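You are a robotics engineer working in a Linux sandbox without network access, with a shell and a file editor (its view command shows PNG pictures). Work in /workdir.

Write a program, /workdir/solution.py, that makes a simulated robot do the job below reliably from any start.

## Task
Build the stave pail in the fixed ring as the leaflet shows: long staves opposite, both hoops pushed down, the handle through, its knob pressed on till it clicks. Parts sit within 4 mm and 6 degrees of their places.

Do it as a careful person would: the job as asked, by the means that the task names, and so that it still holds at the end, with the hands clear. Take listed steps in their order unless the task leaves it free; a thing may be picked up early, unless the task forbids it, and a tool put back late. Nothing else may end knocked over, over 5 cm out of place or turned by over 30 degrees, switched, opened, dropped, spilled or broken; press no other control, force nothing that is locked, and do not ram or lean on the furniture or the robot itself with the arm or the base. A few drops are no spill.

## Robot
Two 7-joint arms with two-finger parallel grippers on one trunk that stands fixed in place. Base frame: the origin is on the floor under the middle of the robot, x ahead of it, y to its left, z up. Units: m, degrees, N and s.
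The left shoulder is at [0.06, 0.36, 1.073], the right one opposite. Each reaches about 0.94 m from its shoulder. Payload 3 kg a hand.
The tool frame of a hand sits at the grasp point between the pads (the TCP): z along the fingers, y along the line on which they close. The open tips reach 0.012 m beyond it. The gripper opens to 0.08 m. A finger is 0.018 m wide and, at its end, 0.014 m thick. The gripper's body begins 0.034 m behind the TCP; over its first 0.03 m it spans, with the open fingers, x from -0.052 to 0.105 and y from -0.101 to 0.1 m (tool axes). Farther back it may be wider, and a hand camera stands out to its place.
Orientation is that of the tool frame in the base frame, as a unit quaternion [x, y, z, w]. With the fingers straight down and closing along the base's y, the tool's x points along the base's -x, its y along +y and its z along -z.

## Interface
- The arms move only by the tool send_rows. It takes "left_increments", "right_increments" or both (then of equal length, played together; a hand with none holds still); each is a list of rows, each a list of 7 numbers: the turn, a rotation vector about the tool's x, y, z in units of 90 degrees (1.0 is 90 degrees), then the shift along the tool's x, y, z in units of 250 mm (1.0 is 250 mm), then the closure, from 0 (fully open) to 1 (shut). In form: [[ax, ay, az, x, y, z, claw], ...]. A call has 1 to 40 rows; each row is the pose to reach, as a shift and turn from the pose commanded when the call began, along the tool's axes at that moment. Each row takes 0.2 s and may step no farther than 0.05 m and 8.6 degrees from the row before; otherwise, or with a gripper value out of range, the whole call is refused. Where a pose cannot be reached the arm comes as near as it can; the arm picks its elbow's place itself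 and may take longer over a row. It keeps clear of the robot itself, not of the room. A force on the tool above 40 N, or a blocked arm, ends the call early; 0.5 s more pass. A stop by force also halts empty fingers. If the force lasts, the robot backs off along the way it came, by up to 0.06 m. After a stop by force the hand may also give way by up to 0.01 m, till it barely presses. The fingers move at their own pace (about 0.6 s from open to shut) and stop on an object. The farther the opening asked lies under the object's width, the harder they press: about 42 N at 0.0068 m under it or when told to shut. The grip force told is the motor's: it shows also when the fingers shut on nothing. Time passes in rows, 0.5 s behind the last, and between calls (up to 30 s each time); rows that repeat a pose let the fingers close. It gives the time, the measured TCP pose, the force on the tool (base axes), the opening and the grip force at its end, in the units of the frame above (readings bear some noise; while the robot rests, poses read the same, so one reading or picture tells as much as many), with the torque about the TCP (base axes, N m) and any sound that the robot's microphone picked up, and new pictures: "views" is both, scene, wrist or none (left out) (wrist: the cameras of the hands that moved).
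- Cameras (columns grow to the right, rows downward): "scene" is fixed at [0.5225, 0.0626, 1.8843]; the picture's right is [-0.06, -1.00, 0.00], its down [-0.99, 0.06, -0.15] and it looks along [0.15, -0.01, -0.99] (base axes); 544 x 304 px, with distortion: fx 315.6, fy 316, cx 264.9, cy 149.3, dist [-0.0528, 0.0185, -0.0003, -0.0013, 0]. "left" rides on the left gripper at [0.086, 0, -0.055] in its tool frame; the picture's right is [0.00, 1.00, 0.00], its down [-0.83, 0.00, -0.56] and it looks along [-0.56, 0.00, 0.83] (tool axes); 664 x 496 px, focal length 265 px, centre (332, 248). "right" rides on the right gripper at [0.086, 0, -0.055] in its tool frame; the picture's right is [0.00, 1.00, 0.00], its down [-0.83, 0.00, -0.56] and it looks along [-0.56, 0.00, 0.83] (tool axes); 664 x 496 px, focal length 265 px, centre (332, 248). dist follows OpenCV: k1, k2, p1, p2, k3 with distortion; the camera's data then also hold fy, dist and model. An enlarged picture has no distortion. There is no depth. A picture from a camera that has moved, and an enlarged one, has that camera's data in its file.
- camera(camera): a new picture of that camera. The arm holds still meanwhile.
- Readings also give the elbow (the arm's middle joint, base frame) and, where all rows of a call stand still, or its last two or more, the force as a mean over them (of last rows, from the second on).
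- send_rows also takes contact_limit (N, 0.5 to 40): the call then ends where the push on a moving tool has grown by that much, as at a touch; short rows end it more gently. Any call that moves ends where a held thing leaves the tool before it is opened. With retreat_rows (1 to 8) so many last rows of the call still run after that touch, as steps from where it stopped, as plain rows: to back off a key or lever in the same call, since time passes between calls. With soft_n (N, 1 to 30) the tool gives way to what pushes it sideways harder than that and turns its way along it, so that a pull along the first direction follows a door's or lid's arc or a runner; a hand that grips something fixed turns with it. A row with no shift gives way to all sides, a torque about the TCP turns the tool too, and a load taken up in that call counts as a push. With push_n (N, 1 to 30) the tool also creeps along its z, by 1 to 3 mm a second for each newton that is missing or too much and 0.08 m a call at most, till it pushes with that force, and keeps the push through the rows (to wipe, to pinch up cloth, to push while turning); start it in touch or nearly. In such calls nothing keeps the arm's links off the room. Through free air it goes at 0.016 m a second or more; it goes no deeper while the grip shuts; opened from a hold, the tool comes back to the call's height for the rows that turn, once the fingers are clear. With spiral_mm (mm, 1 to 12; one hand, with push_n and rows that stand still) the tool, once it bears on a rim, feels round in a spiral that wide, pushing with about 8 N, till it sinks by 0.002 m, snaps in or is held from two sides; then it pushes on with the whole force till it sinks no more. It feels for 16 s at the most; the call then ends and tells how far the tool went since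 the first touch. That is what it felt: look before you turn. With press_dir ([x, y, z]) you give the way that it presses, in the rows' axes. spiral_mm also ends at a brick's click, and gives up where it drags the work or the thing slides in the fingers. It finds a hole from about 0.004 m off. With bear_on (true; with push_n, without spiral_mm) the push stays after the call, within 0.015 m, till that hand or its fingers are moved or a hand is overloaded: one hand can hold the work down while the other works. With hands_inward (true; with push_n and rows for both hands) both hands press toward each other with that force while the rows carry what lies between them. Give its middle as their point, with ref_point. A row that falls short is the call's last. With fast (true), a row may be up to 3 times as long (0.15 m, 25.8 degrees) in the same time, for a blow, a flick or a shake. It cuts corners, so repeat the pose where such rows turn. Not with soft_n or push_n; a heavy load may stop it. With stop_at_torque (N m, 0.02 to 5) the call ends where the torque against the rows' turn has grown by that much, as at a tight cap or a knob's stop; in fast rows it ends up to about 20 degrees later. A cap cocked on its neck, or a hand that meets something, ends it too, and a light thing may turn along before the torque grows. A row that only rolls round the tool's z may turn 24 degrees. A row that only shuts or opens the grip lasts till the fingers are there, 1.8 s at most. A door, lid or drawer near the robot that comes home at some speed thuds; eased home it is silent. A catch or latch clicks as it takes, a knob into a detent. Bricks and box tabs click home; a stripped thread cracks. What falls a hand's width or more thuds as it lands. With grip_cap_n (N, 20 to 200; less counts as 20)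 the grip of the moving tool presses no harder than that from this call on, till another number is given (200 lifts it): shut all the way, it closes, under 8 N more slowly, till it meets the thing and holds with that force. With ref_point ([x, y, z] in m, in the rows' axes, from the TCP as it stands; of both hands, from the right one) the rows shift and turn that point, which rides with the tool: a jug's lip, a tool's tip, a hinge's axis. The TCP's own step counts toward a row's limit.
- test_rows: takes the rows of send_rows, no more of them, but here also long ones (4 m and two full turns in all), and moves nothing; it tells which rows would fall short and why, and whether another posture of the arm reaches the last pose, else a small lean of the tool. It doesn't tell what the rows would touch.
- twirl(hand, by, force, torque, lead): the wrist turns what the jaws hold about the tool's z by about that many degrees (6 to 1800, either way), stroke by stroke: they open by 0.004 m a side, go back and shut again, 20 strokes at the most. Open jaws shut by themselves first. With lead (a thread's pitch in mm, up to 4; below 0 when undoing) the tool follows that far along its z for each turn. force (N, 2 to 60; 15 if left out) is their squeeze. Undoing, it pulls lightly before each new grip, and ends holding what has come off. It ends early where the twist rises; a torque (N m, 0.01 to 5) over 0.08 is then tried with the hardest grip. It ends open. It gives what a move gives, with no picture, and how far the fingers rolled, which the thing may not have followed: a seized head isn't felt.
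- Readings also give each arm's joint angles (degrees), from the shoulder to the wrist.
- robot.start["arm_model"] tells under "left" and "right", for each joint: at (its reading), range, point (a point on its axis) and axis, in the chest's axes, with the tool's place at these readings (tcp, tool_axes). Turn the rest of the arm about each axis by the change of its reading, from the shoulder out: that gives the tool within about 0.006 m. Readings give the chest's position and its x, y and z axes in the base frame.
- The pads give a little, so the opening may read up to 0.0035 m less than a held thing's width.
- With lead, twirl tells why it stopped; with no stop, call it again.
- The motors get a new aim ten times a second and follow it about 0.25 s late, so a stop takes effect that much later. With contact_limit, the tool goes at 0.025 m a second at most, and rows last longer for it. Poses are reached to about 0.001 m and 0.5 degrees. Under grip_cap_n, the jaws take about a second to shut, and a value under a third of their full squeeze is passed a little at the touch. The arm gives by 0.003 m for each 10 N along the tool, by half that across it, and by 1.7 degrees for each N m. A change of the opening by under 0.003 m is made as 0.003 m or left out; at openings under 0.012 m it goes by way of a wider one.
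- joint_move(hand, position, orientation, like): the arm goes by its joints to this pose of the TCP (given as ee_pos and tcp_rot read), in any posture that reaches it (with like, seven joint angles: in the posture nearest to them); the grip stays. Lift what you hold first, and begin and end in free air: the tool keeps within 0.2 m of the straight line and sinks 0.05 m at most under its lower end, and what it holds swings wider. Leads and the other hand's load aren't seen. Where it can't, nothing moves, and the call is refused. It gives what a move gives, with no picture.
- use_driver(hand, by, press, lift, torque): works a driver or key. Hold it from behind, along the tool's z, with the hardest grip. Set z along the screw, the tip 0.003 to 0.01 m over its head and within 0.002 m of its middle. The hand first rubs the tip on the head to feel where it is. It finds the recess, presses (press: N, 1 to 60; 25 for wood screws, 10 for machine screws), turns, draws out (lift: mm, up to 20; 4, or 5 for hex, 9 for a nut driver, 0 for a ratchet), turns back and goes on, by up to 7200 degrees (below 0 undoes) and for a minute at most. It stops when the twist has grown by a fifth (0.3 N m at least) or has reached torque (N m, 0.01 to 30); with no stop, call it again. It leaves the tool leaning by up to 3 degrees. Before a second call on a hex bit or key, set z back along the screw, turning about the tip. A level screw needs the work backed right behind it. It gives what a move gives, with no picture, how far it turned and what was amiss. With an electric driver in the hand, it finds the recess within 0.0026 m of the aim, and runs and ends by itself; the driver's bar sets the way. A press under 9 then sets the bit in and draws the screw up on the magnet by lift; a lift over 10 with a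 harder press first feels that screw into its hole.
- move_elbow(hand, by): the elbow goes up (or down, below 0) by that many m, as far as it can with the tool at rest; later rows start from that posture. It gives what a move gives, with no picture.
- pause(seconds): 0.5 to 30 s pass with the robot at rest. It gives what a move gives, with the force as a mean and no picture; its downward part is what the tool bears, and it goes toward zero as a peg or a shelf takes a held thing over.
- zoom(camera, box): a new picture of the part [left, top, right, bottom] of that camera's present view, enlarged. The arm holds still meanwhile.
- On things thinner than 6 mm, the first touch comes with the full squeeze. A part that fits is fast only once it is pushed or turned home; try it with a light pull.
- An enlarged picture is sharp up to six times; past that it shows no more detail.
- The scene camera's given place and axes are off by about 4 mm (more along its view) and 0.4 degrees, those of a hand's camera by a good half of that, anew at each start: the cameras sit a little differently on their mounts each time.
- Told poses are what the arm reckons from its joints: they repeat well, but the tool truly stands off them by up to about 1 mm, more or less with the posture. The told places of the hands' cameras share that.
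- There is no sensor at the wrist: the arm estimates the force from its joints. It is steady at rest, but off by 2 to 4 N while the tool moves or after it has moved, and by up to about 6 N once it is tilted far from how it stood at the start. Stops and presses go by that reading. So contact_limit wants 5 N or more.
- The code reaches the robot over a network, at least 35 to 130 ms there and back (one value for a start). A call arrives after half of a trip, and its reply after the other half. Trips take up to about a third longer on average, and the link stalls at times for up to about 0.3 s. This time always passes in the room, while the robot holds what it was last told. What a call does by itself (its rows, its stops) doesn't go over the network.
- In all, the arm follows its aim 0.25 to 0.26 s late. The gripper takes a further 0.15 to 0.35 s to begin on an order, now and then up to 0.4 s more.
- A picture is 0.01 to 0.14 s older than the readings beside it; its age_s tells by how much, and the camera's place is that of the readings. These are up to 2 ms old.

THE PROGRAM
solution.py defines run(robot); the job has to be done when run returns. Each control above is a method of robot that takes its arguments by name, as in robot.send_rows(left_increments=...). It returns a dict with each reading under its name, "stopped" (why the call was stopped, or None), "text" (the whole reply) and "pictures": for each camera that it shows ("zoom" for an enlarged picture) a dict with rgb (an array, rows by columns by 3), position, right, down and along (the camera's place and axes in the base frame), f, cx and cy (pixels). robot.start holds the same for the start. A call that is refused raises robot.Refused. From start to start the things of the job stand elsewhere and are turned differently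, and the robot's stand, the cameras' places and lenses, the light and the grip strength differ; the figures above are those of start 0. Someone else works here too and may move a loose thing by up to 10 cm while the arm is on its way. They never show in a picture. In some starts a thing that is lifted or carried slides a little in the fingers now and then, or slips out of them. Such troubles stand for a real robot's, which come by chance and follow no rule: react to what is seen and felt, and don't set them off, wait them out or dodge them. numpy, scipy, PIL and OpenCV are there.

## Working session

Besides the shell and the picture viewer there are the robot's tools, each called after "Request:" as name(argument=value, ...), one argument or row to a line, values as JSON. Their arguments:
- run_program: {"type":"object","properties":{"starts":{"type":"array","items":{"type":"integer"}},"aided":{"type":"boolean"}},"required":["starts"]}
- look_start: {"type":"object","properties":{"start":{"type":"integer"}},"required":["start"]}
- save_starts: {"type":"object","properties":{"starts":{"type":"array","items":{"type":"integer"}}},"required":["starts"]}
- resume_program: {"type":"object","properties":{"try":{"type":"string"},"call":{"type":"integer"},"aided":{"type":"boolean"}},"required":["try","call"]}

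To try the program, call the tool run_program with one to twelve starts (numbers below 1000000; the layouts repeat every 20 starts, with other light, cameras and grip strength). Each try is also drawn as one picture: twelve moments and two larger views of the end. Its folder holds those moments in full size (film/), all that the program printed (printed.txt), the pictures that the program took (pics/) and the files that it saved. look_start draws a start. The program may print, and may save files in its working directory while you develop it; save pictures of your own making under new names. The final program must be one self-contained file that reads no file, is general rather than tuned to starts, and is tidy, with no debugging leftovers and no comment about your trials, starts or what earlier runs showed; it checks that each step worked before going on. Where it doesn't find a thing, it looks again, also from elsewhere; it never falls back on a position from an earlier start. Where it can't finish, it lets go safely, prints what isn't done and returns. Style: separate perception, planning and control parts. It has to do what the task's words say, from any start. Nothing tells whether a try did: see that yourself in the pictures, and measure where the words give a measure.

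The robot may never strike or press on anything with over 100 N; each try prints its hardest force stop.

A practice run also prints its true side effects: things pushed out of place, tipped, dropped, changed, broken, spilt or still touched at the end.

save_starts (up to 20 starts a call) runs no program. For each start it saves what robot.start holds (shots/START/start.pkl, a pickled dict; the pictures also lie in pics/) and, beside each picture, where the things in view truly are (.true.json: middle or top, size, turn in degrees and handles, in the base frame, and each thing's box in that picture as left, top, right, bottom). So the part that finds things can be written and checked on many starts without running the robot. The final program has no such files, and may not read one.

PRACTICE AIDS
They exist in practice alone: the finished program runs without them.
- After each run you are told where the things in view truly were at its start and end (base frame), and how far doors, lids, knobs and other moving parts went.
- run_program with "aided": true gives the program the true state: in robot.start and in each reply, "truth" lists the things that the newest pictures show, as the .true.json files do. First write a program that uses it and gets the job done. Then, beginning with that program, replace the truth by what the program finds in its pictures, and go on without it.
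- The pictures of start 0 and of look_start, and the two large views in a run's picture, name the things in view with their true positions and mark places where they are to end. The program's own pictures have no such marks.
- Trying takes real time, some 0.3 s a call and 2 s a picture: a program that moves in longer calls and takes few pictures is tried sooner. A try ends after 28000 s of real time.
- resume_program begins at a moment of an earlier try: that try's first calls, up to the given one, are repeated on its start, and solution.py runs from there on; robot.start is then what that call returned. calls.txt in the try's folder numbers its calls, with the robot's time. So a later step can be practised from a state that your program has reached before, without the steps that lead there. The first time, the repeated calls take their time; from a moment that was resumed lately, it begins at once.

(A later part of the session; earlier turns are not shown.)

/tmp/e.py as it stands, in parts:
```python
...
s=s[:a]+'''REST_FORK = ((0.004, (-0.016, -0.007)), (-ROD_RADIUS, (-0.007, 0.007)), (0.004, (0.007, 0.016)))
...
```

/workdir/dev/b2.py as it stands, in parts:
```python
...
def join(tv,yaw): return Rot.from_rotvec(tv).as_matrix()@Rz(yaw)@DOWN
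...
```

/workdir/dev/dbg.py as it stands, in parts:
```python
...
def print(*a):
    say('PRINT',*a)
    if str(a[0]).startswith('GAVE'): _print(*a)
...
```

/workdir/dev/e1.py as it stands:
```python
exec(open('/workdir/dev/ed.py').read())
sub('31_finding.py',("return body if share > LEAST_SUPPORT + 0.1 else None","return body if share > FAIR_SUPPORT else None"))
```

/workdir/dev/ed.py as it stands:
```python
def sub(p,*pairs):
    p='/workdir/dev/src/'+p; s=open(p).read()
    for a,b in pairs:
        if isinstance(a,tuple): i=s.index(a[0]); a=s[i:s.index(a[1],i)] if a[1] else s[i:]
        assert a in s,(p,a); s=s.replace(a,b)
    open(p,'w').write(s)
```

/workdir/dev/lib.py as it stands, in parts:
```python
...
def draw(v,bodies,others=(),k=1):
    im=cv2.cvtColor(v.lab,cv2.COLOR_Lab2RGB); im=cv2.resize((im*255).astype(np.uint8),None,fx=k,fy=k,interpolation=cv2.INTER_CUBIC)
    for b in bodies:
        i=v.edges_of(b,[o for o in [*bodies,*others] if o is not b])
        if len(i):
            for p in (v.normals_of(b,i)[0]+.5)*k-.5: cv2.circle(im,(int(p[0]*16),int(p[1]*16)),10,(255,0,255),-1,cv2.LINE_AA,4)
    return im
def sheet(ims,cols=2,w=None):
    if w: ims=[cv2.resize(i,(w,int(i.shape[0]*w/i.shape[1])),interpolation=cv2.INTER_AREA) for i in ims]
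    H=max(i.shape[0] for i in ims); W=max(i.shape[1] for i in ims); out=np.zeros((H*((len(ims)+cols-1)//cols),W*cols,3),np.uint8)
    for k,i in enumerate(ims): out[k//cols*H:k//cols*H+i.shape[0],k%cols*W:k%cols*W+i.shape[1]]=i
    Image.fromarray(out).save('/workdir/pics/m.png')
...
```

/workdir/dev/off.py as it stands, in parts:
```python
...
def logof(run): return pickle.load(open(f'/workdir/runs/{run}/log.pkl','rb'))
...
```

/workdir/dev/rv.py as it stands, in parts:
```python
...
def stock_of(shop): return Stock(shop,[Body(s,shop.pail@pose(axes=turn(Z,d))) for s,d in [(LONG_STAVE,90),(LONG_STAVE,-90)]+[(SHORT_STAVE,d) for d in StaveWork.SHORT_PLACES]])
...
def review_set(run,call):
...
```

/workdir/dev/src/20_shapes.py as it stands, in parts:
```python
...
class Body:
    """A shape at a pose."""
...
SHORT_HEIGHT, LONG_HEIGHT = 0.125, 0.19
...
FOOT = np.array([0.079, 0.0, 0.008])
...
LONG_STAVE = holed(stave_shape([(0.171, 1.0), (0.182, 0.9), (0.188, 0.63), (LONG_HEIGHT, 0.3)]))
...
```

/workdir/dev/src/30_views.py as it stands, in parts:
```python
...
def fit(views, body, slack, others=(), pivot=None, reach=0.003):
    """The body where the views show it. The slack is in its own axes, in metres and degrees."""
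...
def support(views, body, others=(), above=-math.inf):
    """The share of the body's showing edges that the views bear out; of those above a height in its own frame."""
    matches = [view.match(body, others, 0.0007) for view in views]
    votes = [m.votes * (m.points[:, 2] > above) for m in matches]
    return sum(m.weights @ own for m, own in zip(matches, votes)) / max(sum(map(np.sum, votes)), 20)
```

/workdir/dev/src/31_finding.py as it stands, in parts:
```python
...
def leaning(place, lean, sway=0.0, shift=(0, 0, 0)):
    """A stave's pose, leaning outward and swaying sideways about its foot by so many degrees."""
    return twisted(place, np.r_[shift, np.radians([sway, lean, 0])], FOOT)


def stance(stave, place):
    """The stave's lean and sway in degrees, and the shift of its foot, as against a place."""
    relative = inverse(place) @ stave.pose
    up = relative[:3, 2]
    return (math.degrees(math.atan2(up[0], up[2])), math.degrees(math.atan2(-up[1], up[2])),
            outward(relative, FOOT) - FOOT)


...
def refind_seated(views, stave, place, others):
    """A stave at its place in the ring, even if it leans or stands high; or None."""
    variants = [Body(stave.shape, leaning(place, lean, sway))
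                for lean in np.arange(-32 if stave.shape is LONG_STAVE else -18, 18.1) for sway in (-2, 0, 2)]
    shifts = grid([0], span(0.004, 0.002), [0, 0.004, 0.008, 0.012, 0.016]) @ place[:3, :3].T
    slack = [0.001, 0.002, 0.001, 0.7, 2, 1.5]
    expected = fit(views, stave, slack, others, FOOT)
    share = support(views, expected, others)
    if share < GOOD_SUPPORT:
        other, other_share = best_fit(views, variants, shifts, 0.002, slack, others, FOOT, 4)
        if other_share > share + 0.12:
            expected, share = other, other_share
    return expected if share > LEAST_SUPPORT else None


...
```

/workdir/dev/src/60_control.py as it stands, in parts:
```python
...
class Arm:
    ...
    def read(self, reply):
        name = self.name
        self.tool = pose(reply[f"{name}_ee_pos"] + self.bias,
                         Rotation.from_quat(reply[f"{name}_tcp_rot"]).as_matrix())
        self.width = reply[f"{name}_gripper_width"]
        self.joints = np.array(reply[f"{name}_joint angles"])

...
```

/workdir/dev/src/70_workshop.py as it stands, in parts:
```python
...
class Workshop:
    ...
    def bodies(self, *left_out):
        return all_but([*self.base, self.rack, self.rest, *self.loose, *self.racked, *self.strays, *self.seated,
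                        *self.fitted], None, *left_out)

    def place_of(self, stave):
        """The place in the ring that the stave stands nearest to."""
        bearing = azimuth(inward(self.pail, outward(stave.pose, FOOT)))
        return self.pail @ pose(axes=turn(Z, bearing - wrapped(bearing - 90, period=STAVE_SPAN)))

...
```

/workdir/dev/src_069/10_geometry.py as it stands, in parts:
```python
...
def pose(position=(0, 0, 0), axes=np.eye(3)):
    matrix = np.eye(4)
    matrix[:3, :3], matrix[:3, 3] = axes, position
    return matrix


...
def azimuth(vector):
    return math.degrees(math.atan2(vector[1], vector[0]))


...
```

```bash
cd /workdir; cat dev/off.py dev/t41.py; cat > /tmp/a.py <<'E'
exec(open('/workdir/dev/off.py').read())
L=logof(sys.argv[1]); a,b=int(sys.argv[2]),int(sys.argv[3]); seen=set()
for e in L:
    for v in e['views']:
        if a<=v['call']<=b and v['call'] not in seen:
            seen.add(v['call'])
            o=[]
            for t in v['truth']:
                c=(np.array(t['centre'])-[.81,.1,.755])*1e3
                if np.linalg.norm(c[:2])<110: o.append('%s(%.0f,%.0f,%.0f)y%.0f t%d'%(t['name'][0],*c,t['yaw'],t['tilt']))
            print(v['call'],v['arm'][0],' '.join(o))
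E
python3 /tmp/a.py 077_start103 120 410
```

```text
exec(open('/workdir/dev/lib.py').read())
import os
os.makedirs('/tmp/off',exist_ok=True); os.chdir('/tmp/off'); exec(open('/workdir/dev/dbg.py').read()); os.chdir('/workdir'); print=_print
np.set_printoptions(precision=3)
class NoRobot:
    Refused=KeyError
def offshop(run,tag): return restore(NoRobot(),f'/workdir/runs/{run}/state_{tag}.pkl')
def logof(run): return pickle.load(open(f'/workdir/runs/{run}/log.pkl','rb'))
def B(x): return Body(G[x[0]],x[1])
exec(open('/workdir/dev/off.py').read())
def load(run,name):
    j=json.load(open(f'/workdir/runs/{run}/pics/{name}.json')); rgb=np.array(Image.open(f'/workdir/runs/{run}/pics/{name}.png').convert('RGB')); return j,rgb
if __name__=='__main__':
    run=sys.argv[1]; a,b=int(sys.argv[2]),int(sys.argv[3])
    names=sorted((f[:-4] for f in os.listdir(f'/workdir/runs/{run}/pics') if f.endswith('png') and a<=int(f.split('_')[0])<=b),key=lambda n:int(n.split('_')[0]))
    print(names); print(load(run,names[0])[0])
    sheet([load(run,n)[1] for n in names][:12],3,w=520)
121 l p(0,0,6)y-90 t0
126 l p(0,0,6)y-90 t0
132 l p(0,0,6)y-90 t0
140 l l(-1,72,140)y90 t0 p(0,0,6)y-90 t0
142 l l(1,73,130)y90 t0 p(0,0,6)y-90 t0
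162 r l(0,71,95)y90 t0 p(0,0,6)y-90 t0
163 l l(0,71,95)y90 t0 p(0,0,6)y-90 t0
175 l l(0,71,95)y90 t0 p(0,0,6)y-90 t0
185 r l(0,71,95)y90 t0 p(0,0,6)y-90 t0
193 r l(-2,-72,139)y-89 t0 l(0,71,95)y90 t0 p(0,0,6)y-90 t0
195 r l(-1,-73,130)y-90 t0 l(0,71,95)y90 t0 p(0,0,6)y-90 t0
215 l l(-1,-72,95)y-89 t0 l(0,71,95)y90 t0 p(0,0,6)y-90 t0
216 r l(-1,-72,95)y-89 t0 l(0,71,95)y90 t0 p(0,0,6)y-90 t0
228 r l(-1,-72,95)y-89 t0 l(0,71,95)y90 t0 p(0,0,6)y-90 t0
237 l l(-1,-72,95)y-89 t0 l(0,71,95)y90 t0 p(0,0,6)y-90 t0
245 l l(-1,-72,95)y-89 t0 l(0,71,95)y90 t0 s(42,-9,136)y-55 t8 p(0,0,6)y-90 t0
247 l l(-1,-72,95)y-89 t0 l(0,71,95)y90 t0 s(47,-54,106)y-54 t8 p(0,0,6)y-90 t0
260 l l(-1,-72,95)y-91 t0 l(0,71,95)y90 t0 s(44,-59,62)y-54 t0 p(0,0,6)y-90 t0
266 l l(-1,-72,95)y-91 t0 l(0,71,95)y90 t0 s(44,-59,62)y-54 t0 p(0,0,6)y-90 t0
275 l l(-1,-72,95)y-91 t0 l(0,71,95)y90 t0 s(44,-59,62)y-54 t0 s(59,20,180)y-18 t12 p(0,0,6)y-90 t0
277 l l(-1,-72,95)y-91 t0 l(0,71,95)y90 t0 s(44,-59,62)y-54 t0 s(65,-13,96)y-18 t11 p(0,0,6)y-90 t0
289 l l(-2,-72,95)y-91 t0 l(-1,71,95)y90 t0 s(43,-59,62)y-56 t0 s(69,-21,62)y-18 t0 p(-1,0,6)y-90 t0
294 l l(-2,-72,95)y-91 t0 l(-1,71,95)y90 t0 s(43,-59,62)y-56 t0 s(69,-21,62)y-18 t0 p(-1,0,6)y-90 t0
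303 l l(-2,-72,95)y-91 t0 l(-1,71,95)y90 t0 s(43,-59,62)y-56 t0 s(54,52,194)y18 t14 s(69,-21,62)y-18 t0 p(-1,0,6)y-90 t0
305 l l(-2,-72,95)y-91 t0 l(-1,71,95)y90 t0 s(43,-59,62)y-56 t0 s(59,30,105)y19 t12 s(69,-21,62)y-18 t0 p(-1,0,6)y-90 t0
317 l l(-2,-72,95)y-91 t0 l(-1,71,95)y90 t0 s(43,-59,62)y-56 t0 s(68,24,62)y18 t0 s(70,-23,63)y-19 t0 p(-1,0,6)y-90 t0
327 r l(-2,-72,95)y-91 t0 l(-1,71,95)y90 t0 s(43,-59,62)y-56 t0 s(68,24,62)y18 t0 s(70,-23,63)y-19 t0 p(-1,0,6)y-90 t0
335 r l(-2,-72,95)y-91 t0 l(-1,71,95)y90 t0 s(43,-59,62)y-56 t0 s(68,24,62)y18 t0 s(70,-23,63)y-19 t0 p(-1,0,6)y-90 t0
337 r l(-2,-72,95)y-91 t0 l(-1,71,95)y90 t0 s(43,-59,62)y-56 t0 s(68,24,62)y18 t0 s(70,-23,63)y-19 t0 p(-1,0,6)y-90 t0
347 r l(-2,-72,95)y-91 t0 l(-1,71,95)y90 t0 s(43,-59,62)y-56 t0 s(68,24,62)y18 t0 s(70,-23,63)y-19 t0 p(-1,0,6)y-90 t0
357 l l(-2,-72,95)y-91 t0 l(-1,71,95)y90 t0 s(43,-59,62)y-56 t0 s(68,24,62)y18 t0 s(70,-23,63)y-19 t0 p(-1,0,6)y-90 t0
365 l l(-2,-72,95)y-91 t0 l(-1,71,95)y90 t0 s(43,-59,62)y-56 t0 s(68,24,62)y18 t0 s(70,-23,63)y-19 t0 p(-1,0,6)y-90 t0
367 l l(-2,-72,95)y-91 t0 l(-1,71,95)y90 t0 s(43,-59,62)y-56 t0 s(50,70,106)y54 t2 s(68,24,62)y18 t0 s(70,-23,63)y-19 t0 p(-1,0,6)y-90 t0
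373 l l(-2,-72,95)y-91 t0 l(-1,71,95)y90 t0 s(42,-61,62)y-56 t0 s(50,71,108)y54 t3 s(60,20,63)y20 t10 s(70,-25,63)y-16 t1 p(-1,-1,6)y-90 t0
379 l l(-2,-72,95)y-91 t0 l(-1,71,95)y90 t0 s(42,-61,62)y-56 t0 s(50,71,108)y54 t3 s(48,16,60)y18 t23 s(69,-25,63)y-17 t0 p(-1,-1,6)y-90 t0
385 l l(-2,-72,95)y-91 t0 l(-2,71,95)y90 t0 s(42,-61,63)y-56 t0 s(47,68,107)y54 t2 s(43,15,59)y18 t29 s(69,-25,63)y-17 t0 p(-2,-1,6)y-90 t0
391 l l(-2,-72,95)y-91 t0 l(-2,71,95)y90 t0 s(42,-61,63)y-56 t0 s(51,73,107)y54 t3 s(43,15,59)y18 t29 s(69,-25,63)y-17 t0 p(-2,-1,6)y-90 t0
402 l l(-2,-72,95)y-90 t0 l(-2,71,95)y90 t0 s(42,-61,63)y-56 t0 s(43,14,58)y18 t29 s(69,-25,63)y-18 t0 p(-2,-1,6)y-90 t0
404 l l(-2,-72,95)y-90 t0 l(-2,71,95)y90 t0 s(42,-61,63)y-56 t0 s(43,14,58)y18 t29 s(69,-25,63)y-18 t0 p(-2,-1,6)y-90 t0
```

```bash
cd /workdir; grep -h "=== seat 54" runs/077*/dbg.txt runs/069*/dbg.txt| cut -c1-60 | tr '\n' ';'; grep -c "mm high" runs/077*/dbg.txt runs/069*/dbg.txt runs/068*/dbg.txt | tr '\n' ' '; cat dev/lib.py; cat > /tmp/b.py <<'E'
exec(open('/workdir/dev/off.py').read())
L=logof(sys.argv[1]); calls=list(map(int,sys.argv[2:])); seen={}
for e in L:
    for v in e['views']:
        if v['call'] in calls: seen[v['call']]=cv2.imdecode(v['pic']['rgb'],1)
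sheet([seen[c] for c in calls if c in seen],3,w=520)
E
rm -f pics/m.png; python3 /tmp/b.py 077_start103 317 365 367 373 379 385; sed -n 366,374p runs/077_start103/calls.txt | cut -c1-250
```

```text
[525] === seat 54 left cost 24.2;[343] === seat 54 left cost 33.3;[466] === seat 54 left cost 35.3;[382] === seat 54 left cost 37.5;[347] === seat 54 left cost 45.4;[550] === seat 54 left cost 47.2;[348] === seat 54 left cost 37.3;[383] === seat 54 left cost 36.1;[373] === seat 54 left cost 34.1;[360] === seat 54 left cost 41.6;[378] === seat 54 left cost 31.1;[398] === seat 54 left cost 43.2;[580] === seat 54 left cost 42.9;[209] === seat 54 left cost 0.0;[563] === seat 54 left cost 25.3;[322] === seat 54 left cost 32.5;[694] === seat 54 left cost 30.7;[1874] === seat 54 left cost 31.0;[820] === seat 54 left cost 43.8;[350] === seat 54 left cost 35.2;[1348] === seat 54 left cost 41.0;[1503] === seat 54 left cost 0.0;runs/077_start100/dbg.txt:5 runs/077_start101/dbg.txt:1 runs/077_start102/dbg.txt:0 runs/077_start103/dbg.txt:9 runs/077_start104/dbg.txt:1 runs/077_start93/dbg.txt:0 runs/077_start94/dbg.txt:3 runs/077_start95/dbg.txt:1 runs/077_start96/dbg.txt:0 runs/077_start97/dbg.txt:0 runs/077_start98/dbg.txt:0 runs/077_start99/dbg.txt:0 runs/069_start87/dbg.txt:4 runs/069_start88/dbg.txt:16 runs/069_start89/dbg.txt:6 runs/069_start90/dbg.txt:4 runs/069_start91/dbg.txt:0 runs/069_start92/dbg.txt:48 runs/068_start75/dbg.txt:0 runs/068_start76/dbg.txt:2 runs/068_start77/dbg.txt:0 runs/068_start78/dbg.txt:1 runs/068_start79/dbg.txt:1 runs/068_start80/dbg.txt:0 runs/068_start81/dbg.txt:0 runs/068_start82/dbg.txt:0 runs/068_start83/dbg.txt:12 runs/068_start84/dbg.txt:0 runs/068_start85/dbg.txt:0 runs/068_start86/dbg.txt:0 import glob,pickle,sys,time,json
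exec(''.join(open(f).read() for f in sorted(glob.glob('/workdir/dev/src/[0-9]*.py'))))
from PIL import Image
np.set_printoptions(precision=2,suppress=True,linewidth=200)
def data(n): return pickle.load(open(sorted(glob.glob(f'/workdir/runs/*_start{n}/data.pkl'))[-1],'rb'))
def mkview(d,corr=np.eye(4)):
    if d['pic']['rgb'].ndim<3: d['pic']['rgb']=cv2.imdecode(d['pic']['rgb'],1)
    corr=d['cam'] if 'cam' in d else camera_pose(d['pic'])@corr
    v=View(d['pic'],corr,Body(finger_shape(d['width']),d['tool']) if 'tool' in d else None); v.rgb=d['pic']['rgb']; return v
def draw(v,bodies,others=(),k=1):
    im=cv2.cvtColor(v.lab,cv2.COLOR_Lab2RGB); im=cv2.resize((im*255).astype(np.uint8),None,fx=k,fy=k,interpolation=cv2.INTER_CUBIC)
    for b in bodies:
        i=v.edges_of(b,[o for o in [*bodies,*others] if o is not b])
        if len(i):
            for p in (v.normals_of(b,i)[0]+.5)*k-.5: cv2.circle(im,(int(p[0]*16),int(p[1]*16)),10,(255,0,255),-1,cv2.LINE_AA,4)
    return im
def sheet(ims,cols=2,w=None):
    if w: ims=[cv2.resize(i,(w,int(i.shape[0]*w/i.shape[1])),interpolation=cv2.INTER_AREA) for i in ims]
    H=max(i.shape[0] for i in ims); W=max(i.shape[1] for i in ims); out=np.zeros((H*((len(ims)+cols-1)//cols),W*cols,3),np.uint8)
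    for k,i in enumerate(ims): out[k//cols*H:k//cols*H+i.shape[0],k%cols*W:k%cols*W+i.shape[1]]=i
    Image.fromarray(out).save('/workdir/pics/m.png')
PAIL=pose([.81,.1,.755])
def rackb(x,y): return Body(LONG_STAVE if x>.8 else SHORT_STAVE,pose([x+(0.0706 if x>.8 else 0.0728),y,0.748],turn(Z,180)))
def calibrated(D):
    out={}
    for arm in('left','right'):
        P,C=calibrate([mkview(d) for d in D['views'] if d['tag']=='cal' and d['arm']==arm],PAIL); out[arm]=(PAIL[:3,3]-P[:3,3],C)
    def mk(d):
        b,C=out[d['arm']]; v=mkview(d,C); v.pose[:3,3]+=b; return v
    return mk
366 618.4 s send_rows
367 618.4 s zoom
368 620.6 s send_rows
369 621.6 s send_rows
370 622.6 s send_rows
371 625.9 s send_rows
372 627.5 s send_rows
373 627.5 s zoom
374 630.0 s send_rows
```

View /workdir/pics/m.png

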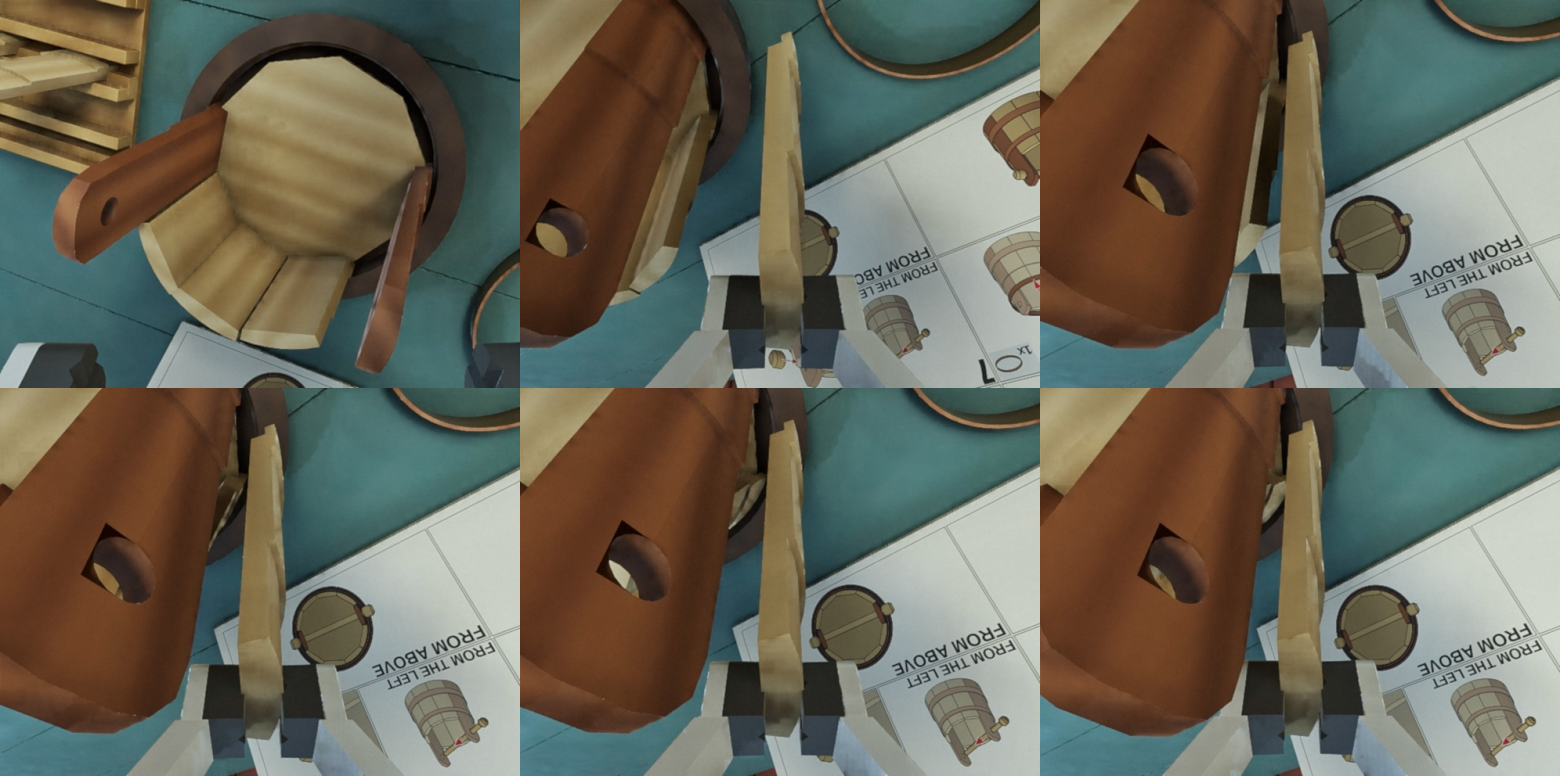

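```bash
cd /workdir; for d in runs/06[3-9]* runs/077*; do f=$d/dbg.txt; [ -f $f ] || continue; n=$(grep -c "left the tool" $f); g=$(grep -h "GAVE UP" $f | cut -c1-80); p=$(grep PICKUP $f | grep None | sed 's/.*PICKUP//; s/None.*//; s/  */ /g' | awk '!s[substr($0,1,5)]++' | tail -2 | tr '\n' '|'); m=$(grep REVIEW $f | tail -1 | sed 's/.*missing/missing/' | cut -c1-12); if [ $n -gt 0 -o -n "$g" ]; then echo "$(basename $d) slips $n $m $g :: $p"; fi; done; ls runs | grep -E "^06[3-9]" | tr '\n' ' '
```

```text
063_start62 slips 1   :: 
063_start63 slips 3   :: 
063_start67 slips 1   :: 
065_start69 slips 1 missing 0 0  [1081] PRINT GAVE UP 1 a stave no longer stands as it stood ::  [825.6 -30.5 761.3] out [-3.2 0.1 9.5] up [ 9.5 -0.4 3.2] | [908.9 -13.9 767. ] out [ 1.4 -2.5 9.6] up [-2.3 9.3 2.8] |
065_start70 slips 1 missing 0 0  [2012] PRINT GAVE UP 1 there is no free way for the hand ::  [948. -65.8 745.2] out [0.3 1.3 9.9] up [ 4.5 -8.9 1. ] | [859.3 -97.6 842.9] out [ 9.8 1.1 -1.6] up [1.6 0.1 9.9] |
065_start71 slips 1 missing 0 1  [2199] PRINT GAVE UP 1 a stave is lost or lies where no hand can take it ::  [915.7 16.3 746.8] out [-0.4 -0.4 10. ] up [8.6 5.1 0.5] | [ 820.7 -215.4 765.4] out [-6.8 0.8 7.3] up [ -0.9 -10. 0.2] |
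065_start72 slips 1 missing 0 0  [502] PRINT GAVE UP 1 no hand gets a stave to its place ::  [948.5 -69. 765.5] out [ 1.4 -0.1 9.9] up [ 9.9 0.9 -1.4] |
067_start63 slips 2 missing 0 0   :: 
067_start67 slips 1 missing 0 0   :: 
068_start76 slips 3 missing 0 1  [1412] PRINT GAVE UP 1 no further stave gets into the ring :: 
068_start83 slips 2 missing 0 1  [2059] PRINT GAVE UP 1 no further stave gets into the ring ::  [734. -7.5 746. ] out [ 0.3 -1.5 -9.9] up [-9. 4.2 -0.9] |
068_start86 slips 2 missing 0 0  [770] PRINT GAVE UP 3 it is nowhere to be seen :: 
069_start91 slips 0 missing 0 0  [1470] PRINT GAVE UP 1 no further stave gets into the ring ::  [ 992.9 -146. 748.3] out [-0.4 -0.5 10. ] up [6.1 7.9 0.7] |
069_start92 slips 0 missing 0 1  [3072] PRINT GAVE UP 1 no further stave gets into the ring ::  [988.4 215.8 750.1] out [-2. -0.1 -9.8] up [ 1.6 -9.9 -0.3] | [993.9 222.6 749.7] out [-1.2 0.1 -9.9] up [ 1. -9.9 -0.2] |
077_start100 slips 2 missing 0 0   ::  [896.5 -76. 774. ] out [ 2.4 -0. 9.7] up [ 9.7 0.1 -2.4] |
077_start103 slips 0 missing 0 0  [1633] PRINT GAVE UP 1 no further stave gets into the ring :: 
077_start98 slips 2 missing 0 0   :: 
077_start99 slips 1 missing 0 0  [1275] PRINT GAVE UP 1 no further stave gets into the ring ::  [861.8 40.4 777.5] out [-0.1 -0.5 10. ] up [-0.3 10. 0.5] |
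063_start60 063_start61 063_start62 063_start63 063_start64 063_start65 063_start66 063_start67 064_start68 065_start69 065_start70 065_start71 065_start72 066_start73 066_start74 067_start46 067_start58 067_start62 067_start63 067_start67 067_start72 068_start75 068_start76 068_start77 068_start78 068_start79 068_start80 068_start81 068_start82 068_start83 068_start84 068_start85 068_start86 069_start87 069_start88 069_start89 069_start90 069_start91 069_start92 
```

```bash
cd /workdir; cat dev/src/40_routes.py; cat dev/m4.py dev/r.sh dev/m3.py | head -90
```

```text
# ======================================================================================
# Planning: what an arm can reach, and its ways through free air
# ======================================================================================

DOWN = frame(-Z, Y)


def poses_of(coordinates):
    """Tool poses from rows of (x, y, z, tilt about x, tilt about y, yaw from DOWN)."""
    coordinates = np.atleast_2d(coordinates)
    tilts = Rotation.from_rotvec(coordinates[:, 3:] * [1, 1, 0])
    yaws = Rotation.from_rotvec(coordinates[:, 3:] * [0, 0, 1])
    poses = np.tile(np.eye(4), (len(coordinates), 1, 1))
    poses[:, :3, :3] = (tilts * yaws).as_matrix() @ DOWN
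    poses[:, :3, 3] = coordinates[:, :3]
    return poses


def effort(first, second):
    """The length of a way between coordinates, with turns counted in and heights counted double."""
    return np.linalg.norm((second - first) * [1, 1, 2, 0.25, 0.25, 0.2], axis=-1)


class Kinematics:
    """One arm's reach with its elbow up. Its twist is the hand's turn on the wrist, in degrees."""

    def __init__(self, model, chest):
        points = outward(chest, model["point"])
        axes = np.array(model["axis"]) @ chest[:3, :3].T
        self.first_tool = chest @ pose(model["tcp"], frame(*np.array(model["tool_axes"])[[2, 1]]))
        self.shoulder = points[0]
        self.upper_arm = np.linalg.norm(points[3] - points[0])
        self.forearm = np.linalg.norm(points[4] - points[3])
        self.crook = math.acos(abs(unit(points[4] - points[3]) @ unit(axes[4])))
        wrist = inward(self.first_tool, points[5])
        self.behind, self.aside = -wrist[2], math.hypot(*wrist[:2])
        self.sense = -np.sign(axes[6] @ self.first_tool[:3, 2])
        self.twist_zero = azimuth(wrist) - self.sense * model["at"][6]
        self.twist_range = np.sort(self.twist_at(np.array(model["range"][6])))

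    def twist_at(self, last_joint):
        return self.twist_zero + self.sense * last_joint

    def spare(self, tools):
        """How much farther the arm could stretch."""
        way = tools[..., :3, 3] - self.shoulder
        along = dot(way, tools[..., :3, 2])
        across = np.sqrt(np.maximum(dot(way, way) - along ** 2, 0))
        return self.upper_arm + self.forearm - np.hypot(along - self.behind, across - self.aside)

    def _posture(self, tools):
        """The way from the hand's stem to the wrist, and the forearm's direction."""
        z = tools[..., :3, 2]
        stem = tools[..., :3, 3] - self.behind * z - self.shoulder
        forearm = unit(stem)
        for _ in range(3):
            side = -unit(forearm - z * dot(forearm, z)[..., None])
            wrist = stem + self.aside * side
            length = np.linalg.norm(wrist, axis=-1)
            cosine = (self.forearm ** 2 + length ** 2 - self.upper_arm ** 2) / (2 * self.forearm * length)
            dip = (np.arccos(np.clip(cosine, -1, 1)) + self.crook)[..., None]
            ahead = unit(wrist)
            forearm = ahead * np.cos(dip) - unit(Z - ahead * ahead[..., 2:]) * np.sin(dip)
        return side, forearm

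    def wrist_angles(self, tools):
        """The twist, the bend between forearm and hand, and that bend's roll from downward."""
        side, forearm = self._posture(tools)
        z = tools[..., :3, 2]
        twist = np.degrees(np.arctan2(dot(side, tools[..., :3, 1]), dot(side, tools[..., :3, 0])))
        roll = angle(np.cross(forearm, z), np.cross(forearm, -Z))
        return wrapped(twist, self.twist_range.mean()), angle(forearm, z), roll

    def wrist_distance(self, tool, points):
        """How far each point is from the wrist, which bulges out on one side."""
        side, forearm = self._posture(tool)
        wrist = tool[:3, 3] - self.behind * tool[:3, 2] + self.aside * side
        bulge = wrist + WRIST_BULGE * unit(np.cross(tool[:3, 2], forearm))
        return np.linalg.norm(points[:, None] - [wrist, bulge], axis=2).min(axis=1) - WRIST_RADIUS

    def gaps(self, tools, opening, points):
        """How near the hand or its wrist comes to each point, on its way through the poses."""
        gaps = np.full(len(points), 1.0)
        for tool in tools:
            near = (np.abs(inward(tool, points) - [0.03, 0, -0.14]) < [0.11, 0.13, 0.18]).all(axis=1)
            gaps[near] = np.minimum(gaps[near], hand_distance(tool, opening, points[near]))
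            gaps = np.minimum(gaps, self.wrist_distance(tool, points))
        return gaps

    def twist_room(self, tools):
        """Degrees left to the end of the twist, with what a swing of the elbow adds."""
        twist = self.wrist_angles(tools)[0]
        swing = np.interp(self.spare(tools), [0.0, 0.03], [-4.0, 10.0])
        return np.minimum(twist - self.twist_range[0], self.twist_range[1] - twist) + swing

    def ease(self, tools):
        """Above zero where the arm is neither stretched, twisted to its end nor straight at the wrist."""
        _, bend, roll = self.wrist_angles(tools)
        return np.min([(self.spare(tools) - 0.002) / 0.002, self.twist_room(tools) / 3,
                       (bend - 20) / 20, (130 - roll) / 20], axis=0)

    def coordinates(self, tool, twist=None):
        """The inverse of poses_of, with the yaw counted the way that the wrist can go."""
        tilt = unit(np.cross(-Z, tool[:3, 2])) * math.radians(angle(-Z, tool[:3, 2]))
        yaw = azimuth((rotation(-tilt) @ tool[:3, :3] @ DOWN.T)[:, 0])
        leaning = [np.r_[tool[:3, 3], share * tilt[:2], math.radians(yaw)] for share in np.linspace(0, 1, 8)]
        twists = self.wrist_angles(poses_of(leaning))[0]
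        by_tilt = wrapped(np.diff(twists)).sum()
        upright = (twists[-1] if twist is None else twist) - by_tilt
        yaw = wrapped(yaw, upright + azimuth(tool[:3, 3] - self.shoulder))
        return np.r_[tool[:3, 3], tilt[:2], math.radians(yaw)]


class Relief:
    """The heights of all that stands above a floor."""

    CELL, CORNER, CELLS = 0.004, np.array([0.0, -1.0]), (400, 500)

    def __init__(self, floor, points):
        self.heights, self._grown = np.full(self.CELLS, floor, np.float32), {}
        np.maximum.at(self.heights, self._cells(points), points[:, 2])

    def _cells(self, points):
        cells = np.rint((points[..., :2] - self.CORNER) / self.CELL).astype(int)
        cells = np.clip(cells, 0, np.array(self.CELLS) - 1)
        return cells[..., 0], cells[..., 1]

    def clears(self, tools, cloud, clearance=0.012):
        """Whether a cloud that rides on the tool stays above everything, and so far beside it, for each pose."""
        if clearance not in self._grown:
            size = 2 * round(clearance / self.CELL) + 1
            disc = cv2.getStructuringElement(cv2.MORPH_ELLIPSE, (size, size))
            self._grown[clearance] = cv2.dilate(self.heights, disc) + 0.008
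        points = carried(tools, cloud)
        return (points[..., 2] > self._grown[clearance][self._cells(points)]).all(axis=-1)


class Router:
    """Finds ways and viewpoints for a hand with all that it carries."""

    def __init__(self, kinematics, relief, cloud):
        self.kinematics, self.relief, self.cloud = kinematics, relief, cloud
        self.random = np.random.default_rng(0)

    def admits(self, tools):
        return (self.kinematics.ease(tools) > 0) & self.relief.clears(tools, self.cloud)

    def _is_open(self, start, goal):
        count = max(2, math.ceil(effort(start, goal) / 0.012))
        tools = poses_of(np.linspace(start, goal, count + 1))
        ease, twists = self.kinematics.ease(tools), self.kinematics.wrist_angles(tools)[0]
        return (ease.min() >= min(0, ease[0], ease[-1]) and np.abs(np.diff(twists)).max() < 30
                and self.relief.clears(tools[1:-1], self.cloud).all())

    def _corners(self, start, goal):
        """The coordinates to go by, so that all legs are open; two at most, if that can be."""
        def length(vias):
            return sum(map(effort, (start, *vias), (*vias, goal)))

        if self._is_open(start, goal):
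            return ()
        straight = np.r_[np.arange(0.02, 0.25, 0.02)[:, None] * Z,
                         revolved([(0.04, 0), (0.08, 0), (0.08, 0.015)], range(0, 360, 15))] @ np.eye(3, 6)
        for spread in (0.5, 1.0, 2.0):
            shares = np.repeat(self.random.choice([0, 0, 0.25, 0.5, 0.75, 1, 1], (900, 2)), 3, axis=1)
            noise = self.random.normal(size=(900, 6)) * [0.05, 0.05, 0.05, 0.15, 0.15, 0.3]
            noise[::2, 2] += 0.04
            noise[1::2, 2:5] *= 0.1
            vias = start + shares * (goal - start) + spread * noise
            vias = sorted(vias[self.admits(poses_of(vias))], key=lambda via: length([via]))[:200]
            beside = np.r_[start + straight, goal + straight]
            firsts, lasts, single = [], [], []
            for via in sorted([*vias, *beside[self.admits(poses_of(beside))]], key=lambda via: length([via])):
                from_start, to_goal = self._is_open(start, via), self._is_open(via, goal)
                firsts += [via] * int(from_start)
                lasts += [via] * int(to_goal)
                if from_start and to_goal:
                    single = [(via,)]
                    break
            for corners in sorted([*single, *itertools.product(firsts[:40], lasts[:25])], key=length)[:300] + single:
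                if len(corners) == 1 or self._is_open(*corners):
                    return corners
        return self._detour(start, goal)

    def _detour(self, start, goal):
        """Any number of coordinates to go by, found by growing ways from both ends till they meet."""
        trees = [[start]], [[goal]]
        for turn_of in (0, 1) * 3000:
            grown, other = trees[turn_of], trees[1 - turn_of]
            way = grown[int(len(grown) * math.sqrt(self.random.random()))]
            via = way[-1] + self.random.normal(size=6) * [0.02, 0.02, 0.02, 0.08, 0.08, 0.12] + 0.01 * np.eye(6)[2]
            if self.admits(poses_of(via))[0] and self._is_open(way[-1], via):
                grown.append([*way, via])
                rest = other[effort(via, np.array([each[-1] for each in other])).argmin()]
                if self._is_open(via, rest[-1]):
                    return self._shortened([*grown[-1], *rest[::-1]][::1 - 2 * turn_of])[1:-1]
        raise NoWay("there is no free way for the hand")

    def _shortened(self, corners):
        if len(corners) < 3:
            return corners
        farthest = next((k for k in range(len(corners) - 1, 1, -1) if self._is_open(corners[0], corners[k])), 1)
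        return [corners[0], *self._shortened(corners[farthest:])]

    def route(self, start, twist, goal):
        """The poses of a free way, spaced as rows."""
        ends = [self.kinematics.coordinates(start, twist), self.kinematics.coordinates(goal)]
        corners = [ends[0], *self._corners(*ends), ends[1]]
        poses = []
        for first, second in zip(corners, corners[1:]):
            way = second - first
            count = math.ceil(max(np.linalg.norm(way[:3]) / 0.04,
                                  (np.linalg.norm(way[3:5]) + abs(way[5])) / math.radians(8), 1))
            poses += list(poses_of(np.linspace(first, second, count + 1)[1:]))
        return poses

    def way_into_the_open(self, tool):
        """The shortest level shift, not away from the robot, that takes the hand out from among things; or None."""
        shifts = []
        for degrees in range(100, 261, 10):
            run = np.arange(0, 0.14, 0.005)[:, None] * (turn(Z, degrees) @ X)
            tools = np.array([shifted(tool, shift - 0.003 * Z) for shift in run])
            passable = self.relief.clears(tools, self.cloud, 0.004) & (self.kinematics.spare(tools) > 0.002)
            shifts += list(run[np.logical_and.accumulate(passable) & self.relief.clears(tools, self.cloud, 0.024)])
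        return min(shifts, key=np.linalg.norm, default=None)

    def viewpoint(self, mount, target, direction, distance, twist, level=None):
        """The free tool pose that comes nearest to the wish.

        The camera is to stand at that distance and in that direction from the target, with the
        direction `level`, if one is given, running across its picture.
        """
        count = 6000
        directions = unit(unit(direction) + self.random.normal(size=(count, 3))
                          * self.random.choice([0.03, 0.15, 0.4], (count, 1)))
        distances = distance * np.exp(self.random.choice([-0.15, 0, 0, 0.15, 0.3, 0.5], count))
        sides = unit(np.cross(directions, self.random.normal(size=(count, 3))))
        cameras = np.tile(np.eye(4), (count, 1, 1))
        cameras[:, :3, :3] = np.stack([np.cross(directions, sides), sides, -directions], axis=-1)
        cameras[:, :3, 3] = target + directions * distances[:, None]
        tools = cameras @ inverse(mount)
        twists, bends, rolls = self.kinematics.wrist_angles(tools)
        costs = ((angle(directions, direction) / 15) ** 2 + (np.log(distances / distance) / 0.25) ** 2
                 + ((twists - twist) / 50) ** 2)
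        if level is not None:
            costs += (wrapped(angle(cameras[:, :3, 0], level), period=180) / 8) ** 2
        easy = ((self.kinematics.spare(tools) > 0.008) & (self.kinematics.twist_room(tools) > 20)
                & (bends > 35) & (bends < 140) & (rolls < 70))
        for tool in tools[easy][np.argsort(costs[easy])]:
            if self.relief.clears(shifted(tool, -0.01 * Z), self.cloud):
                return tool
        raise NoWay("the camera cannot get a look at it")


def inject(robot,shapes,count,picks,carry=0.5):
    rng=np.random.default_rng(int(np.asarray(robot.start['pictures']['left']['rgb'],np.int64).sum()))
    chosen=set(rng.choice(picks,count,replace=False).tolist()); N=[0]; mode=[None]; take,send=Workshop.take,Arm._send
    def drop(arm,why):
        say('DROP',why,nm(arm.load.shape),arm.held().middle*1e3); arm.load=None; arm.grip(min(arm.width+.008,.08)); arm.grip(arm.opening); raise Slipped('it slipped out of the fingers')
    def take2(s,arm,body,widths):
        mode[0]=None; take(s,arm,body,widths)
        if body.shape not in shapes: return
        N[0]+=1
        if N[0]-1 in chosen:
            if rng.random()<carry: mode[0]='carry'
            else: drop(arm,'lift')
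    def send2(arm,poses,**o):
        if mode[0] and arm.load and not o and len(poses)>=8:
            mode[0]=None; send(arm,poses[:rng.integers(3,len(poses)+1)]); drop(arm,'carry')
        return send(arm,poses,**o)
    Workshop.take,Arm._send=take2,send2
def run(robot):
    inject(robot,(LONG_STAVE,SHORT_STAVE),3,12); job(robot,last=1)
#!/bin/bash
# r.sh run state first [last]
cd /workdir; p=/workdir/runs/$1/state_$2.pkl
echo "def run(robot): job(robot,$3,'$p',${4:-9})" > dev/m2.py; dev/b.sh dev/m2.py
python3 -c "import pickle;print('call',pickle.load(open('$p','rb'))['call'])"
def run(robot):
    R,shop=rejoin(robot,'/workdir/runs/068_start86/state_2.pkl')
    arm=shop.left; arm.opening=arm.width; arm.grip(.03); V=[]
    with shop.keeping_out_of(outward(shop.pail,grid(span(.2,.01),span(.2,.01),[.2]))):
        for v in shop.views_of(arm,outward(shop.pail,.07*Z),.33,((.1,0),(.8,0),(.5,.7),(.5,-.7))): V.append(v.rec)
    pickle.dump(V,open('views.pkl','wb')); save(shop,'x')
```

```bash
cd /workdir; cat dev/rv.py dev/t44.py dev/par.sh dev/ed.py
```

```text
exec(open('/workdir/dev/off.py').read())
import re
def stock_of(shop): return Stock(shop,[Body(s,shop.pail@pose(axes=turn(Z,d))) for s,d in [(LONG_STAVE,90),(LONG_STAVE,-90)]+[(SHORT_STAVE,d) for d in StaveWork.SHORT_PLACES]])
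def show(stock,st):
    t=time.time(); r=stock.plan_pickup(st)
    print('   ',r and (r[0].name,round(r[1].cost*1e3,1),'edge' if on_edges(r[1].grip) else 'face',r[1].grip[:3,3]*1e3,r[1].tool[:3,2],r[1].tool[:3,1],r[1].opening),round(time.time()-t))
def pic(run,name,shop,arm=None):
    j=json.load(open(f'/workdir/runs/{run}/pics/{name}.json')); j['rgb']=np.array(Image.open(f'/workdir/runs/{run}/pics/{name}.png').convert('RGB'))
    if arm is None:
        arm=shop.right
    cam=shifted(camera_pose(j),arm.bias)@arm.correction
    return j,cam,arm
def review_set(run,call):
    shop=offshop(run,'r%d'%call)
    names=sorted((f[:-4] for f in os.listdir(f'/workdir/runs/{run}/pics') if f.endswith('png') and f[:3]!='000'),key=lambda n:int(n.split('_')[0]))
    calls=[int(l.split()[0]) for l in open(f'/workdir/runs/{run}/calls.txt') if l.split()[-1] in('camera','zoom')]
    assert len(calls)==len(names),(len(calls),len(names)); names=[n for n,c in zip(names,calls) if c<=call]
    k=max(i for i,n in enumerate(names) if n.endswith('right')); tail=names[k+2:]; names=names[:k+2]; wide=[]; close=[]
    while len(wide)<7:
        n=names.pop(); j,cam,arm=pic(run,n,shop)
        if n.endswith('right'): wide.append(View(j,cam,Body(finger_shape(.08),cam@inverse(arm.mount@arm.correction))))
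        elif len(wide)<3: close.append([j,cam])
    close=[View(j,cam,w.fingers) for (j,cam),w in zip(close,wide)]
    return shop,wide[::-1],close[::-1],tail
CASES=[('87',c,1365,0) for c in (786,906,974,1076,1169,1241,1296)]+[('90',c,1122,0) for c in (376,541,719,788,926,1284)]+[('87',329,329,0),('87',705,705,0),('88',402,402,0),('88',906,906,0),('89',452,452,0),('89',553,553,1),('89',911,911,1),('91',481,481,1),('92',220,220,0),('92',777,777,0),('92',872,872,0),('90',541,541,0)]
def case(n,c,t,i):
    run='069_start'+n; shop,wide,close,tail=review_set(run,c); true=offshop(run,'r%d'%t).strays[i]
    shop.strays=[s for s in shop.strays if np.linalg.norm(s.middle-true.middle)>.03 and s.middle[2]>.76 or s.shape is not true.shape]
    P=pose([.645,.043,.758],frame(Y,X)); shop.loose=[Body(HANDLE,P)]; shop.rest=Body(REST,P)
    return shop,wide,close,true
def err(a,b):
    return '%.0fmm %.0f/%.0f'%(np.linalg.norm(a.middle-b.middle)*1e3,abs(wrapped(angle(a.pose[:3,2],b.pose[:3,2]),period=180)),abs(wrapped(angle(a.pose[:3,0],b.pose[:3,0]),period=180)))
exec(open('/workdir/dev/rv.py').read())
for k,cs in enumerate(CASES+[('90',1284,1122,0)][:0]):
    if k%2!=int(sys.argv[1]) or cs[1] in(786,906,974,376): continue
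    shop,wide,close,true=case(*cs); stock=stock_of(shop); t=time.time(); got=[]; sg=sightings
    def sightings(*a): r=sg(*a); got.extend(r); return r
    b=stock.find_stray(true.shape,wide,close,[]); sightings=sg
    print(cs[:2],b and err(b,true),'|',' '.join('%.2f:%d'%(s,np.linalg.norm(x.middle-true.middle)*1e3) for s,x in got),'t %.0f'%(time.time()-t),flush=True)
#!/bin/bash
cd /workdir; export OMP_NUM_THREADS=1 OPENBLAS_NUM_THREADS=1; f=$1; shift; python3 $f 0 "$@" > /tmp/a0 2>&1 & python3 $f 1 "$@" > /tmp/a1 2>&1; wait; sort /tmp/a0 /tmp/a1
def sub(p,*pairs):
    p='/workdir/dev/src/'+p; s=open(p).read()
    for a,b in pairs:
        if isinstance(a,tuple): i=s.index(a[0]); a=s[i:s.index(a[1],i)] if a[1] else s[i:]
        assert a in s,(p,a); s=s.replace(a,b)
    open(p,'w').write(s)
```

```bash
cd /workdir; cp -r dev/src dev/src_077; python3 - <<'E'
exec(open('dev/ed.py').read())
sub('31_finding.py',("""    variants = [Body(stave.shape, leaning(place, lean, sway))
                for lean in np.arange(-32 if stave.shape is LONG_STAVE else -18, 18.1) for sway in (-2, 0, 2)]
""","""    variants = [Body(stave.shape, leaning(place, lean, sway)) for lean in range(-34, 21) for sway in (-2, 0, 2)]
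"""))
E
cat > dev/t45.py <<'E'
exec(open('/workdir/dev/rv.py').read())
C=[('077_start103',458),('077_start103',662),('077_start100',250),('077_start100',632),('077_start101',431),('077_start98',549),('077_start99',199),('077_start99',513),('069_start87',786),('069_start90',541),('069_start88',402),('069_start89',911)]
for k,(run,c) in enumerate(C):
    if k%2!=int(sys.argv[1]): continue
    shop,wide,close,tail=review_set(run,c); stock=stock_of(shop); t=time.time(); was=sorted(round(azimuth(s.pose[:3,0])) for s in shop.seated); out=[]
    strays=shop.strays; shop.strays=[]
    for home in stock.places:
        others=[shop.rack,*shop.base]+[s for s in shop.racked+shop.seated if np.linalg.norm(s.middle-home.middle)>.04]
        s=refind_seated(close,home,home.pose,others)
        if s: out.append('%d:%.0f/%.2f/%.2f'%(azimuth(home.pose[:3,0]),stance(s,home.pose)[0],support(close,s,others),support(close,s,others,SHORT_HEIGHT-.002)))
    print(run,c,was,' '.join(out),round(time.time()-t),flush=True)
E
dev/par.sh dev/t45.py
```

```text
069_start87 786 [-126, -90, -54, -18, 18, 54, 90] 89:-0/0.82/0.80 -90:0/0.83/0.82 -54:0/0.74/0.80 -18:0/0.55/0.76 17:0/0.61/0.75 53:-0/0.70/0.70 -126:-0/0.80/0.76 15
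069_start88 402 [-90, -54, -18, 18, 90] 90:0/0.80/0.85 -89:0/0.74/0.79 -53:0/0.79/0.82 -17:-0/0.82/0.90 18:0/0.83/0.84 54:-0/0.49/0.16 14
069_start89 911 [-54, 90] 90:-0/0.76/0.79 -53:-0/0.76/0.86 16
069_start90 541 [-90, -54, -18, 18, 90] 89:0/0.76/0.81 -90:-0/0.74/0.76 -54:-0/0.84/0.84 -18:0/0.92/0.92 17:0/0.82/0.91 53:-0/0.37/0.07 14
077_start100 250 [90] 90:0/0.77/0.82 18
077_start100 632 [-54, -18, 18, 54, 90] 90:-0/0.68/0.74 -53:0/0.66/0.75 18:-0/0.59/0.59 54:0/0.74/0.73 21
077_start101 431 [-90, -54, -18, 18, 90] 90:-0/0.82/0.83 -89:0/0.79/0.81 -53:0/0.75/0.85 -17:1/0.67/0.83 18:-5/0.92/0.91 54:-0/0.45/0.15 -125:-0/0.35/0.16 18
077_start103 458 [-90, -54, -18, 90] 90:0/0.79/0.83 -89:-0/0.79/0.82 -53:0/0.70/0.85 -17:0/0.69/0.85 18:-29/0.86/0.88 54:-27/0.37/0.20 17
077_start103 662 [-90, -54, -18, 18, 54, 90] 90:0/0.81/0.86 -89:-0/0.79/0.82 -53:-0/0.65/0.77 -17:-0/0.62/0.76 18:-1/0.76/0.89 54:19/0.80/0.82 16
077_start98 549 [-90, -54, -18, 18, 90] 89:-0/0.76/0.80 -90:-0/0.75/0.78 -54:0/0.79/0.86 -18:-0/0.78/0.87 17:-0/0.83/0.90 53:-1/0.48/0.10 14
077_start99 199 [] 17:-33/0.37/0.20 19
077_start99 513 [-162, -126, 54, 90, 126, 162] 89:0/0.88/0.86 53:-0/0.85/0.84 -126:-0/0.76/0.79 125:0/0.84/0.94 -162:0/0.75/0.76 161:0/0.81/0.92 11
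```

```bash
cd /workdir; awk -F'[][]' '$2>=557 && $2<=645' runs/077_start100/dbg.txt | cut -c1-200; cat > /tmp/c.py <<'E'
exec(open('/workdir/dev/rv.py').read())
shop,wide,close,tail=review_set('077_start100',632); stock=stock_of(shop)
home=stock.places[3]; others=[shop.rack,*shop.base]+[s for s in shop.racked+shop.seated if np.linalg.norm(s.middle-home.middle)>.04]
for s in shop.seated: print(azimuth(s.pose[:3,0]),stance(s,shop.place_of(s)),support(close,s,shop.bodies(s)))
slack = [0.001, 0.002, 0.001, 0.7, 2, 1.5]
e=fit(close,home,slack,others,FOOT); print(stance(e,home.pose),support(close,e,others))
sheet([draw(v,shop.seated) for v in close],3,w=520)
E
rm -f pics/m.png; python3 /tmp/c.py
```

```text
[557] seated -18 lean -0.0 sway 0.0 foot [-0.6 -2.2  0.2] sup 0.40 vs truth [-0.1 -0.6  0.7] tilt 0/0.0
[557] seated 18 lean -0.0 sway -0.1 foot [-0.4 -2.  -0.1] sup 0.87 vs truth [ 0.2 -0.2  0.4] tilt 0/0.1
[557]    -> l92 r72 z0 t0 | s17 r73 z0 t0 | s55 r73 z0 t0 | s-19 r73 z0 t0 | s-55 r73 z0 t0
[557] PICKUP [896.5 -76.  774. ] out [ 2.4 -0.   9.7] up [ 9.7  0.1 -2.4] None 6
[557] STATE p557
[557] === seat -126 right cost 0.5
[557] STATE s5
[567] racked lean 0.1 sway -0.1 foot [-0.1  0.2 -0.2] sup 0.83 vs truth [-1.4 -0.9  0.4] tilt 0/0.1
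[570]     STOP stopped in row 6 (right hand): the held thing left the tool; the comma [0.5, -1.4, 0.9] [-0.4, -1.4, 0.6]
[570] PRINT Standing the staves: it slipped out of the fingers; looking them over
[632] SURE L [896.6 -75.8 774. ] 0.75 vs truth [-0.6 -0.9 -0.4] tilt 103/103.4
[632] REVIEW racked 4 seated 5 strays ['L [896.6 -75.8 774. ] vs truth [-0.6 -0.9 -0.4] tilt 103/103.4'] missing 0 0 225
[632] STATE r632
[637] seated 18 lean -0.3 sway -0.2 foot [-0.1  0.2  0.2] sup 0.55 vs truth [-0.4  2.   0.7] tilt 0/0.4
[637] seated -18 lean -0.5 sway 0.2 foot [-0.4 -2.3  1.6] sup 0.59 vs truth [-0.5 -0.8  2. ] tilt 0/0.6
[637]    -> l92 r72 z0 t0 | s17 r73 z0 t0 | s55 r73 z0 t0 | s-19 r73 z0 t0 | s-55 r73 z0 t0
[637] PICKUP [896.6 -75.8 774. ] out [ 2.3 -0.1  9.7] up [ 9.7  0.1 -2.3] None 4
[637] STATE p637
[637] === seat -126 right cost 0.5
[637] STATE s5
[641] racked lean 0.1 sway -0.0 foot [-0.4  0.6 -0.2] sup 0.83 vs truth [-1.1 -0.9  0.4] tilt 0/0.1
-53.9829675134283 (0.06710051492496436, -0.07330735955886851, array([-0.001, -0.001,  0.001])) 0.48431329693481323
90.01721275770684 (-0.06044420293920057, -0.2603843686776632, array([-0.001,  0.002,  0.   ])) 0.7041010045111125
54.01703233908562 (0.021957253252259463, -0.2247954687388208, array([-0.001, -0.   ,  0.   ])) 0.7161132339523963
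18.01706713128336 (-0.1839119833623895, 0.005159894588369901, array([ 0., -0.,  0.])) 0.5839002266855393
-17.983787348922892 (-0.27390576890521073, 0.3609512615756033, array([-0.001, -0.001,  0.001])) 0.3422968149419483
(-0.23316730935653146, 0.23770073551695514, array([-0.001, -0.001,  0.002])) 0.34906260007459883
```

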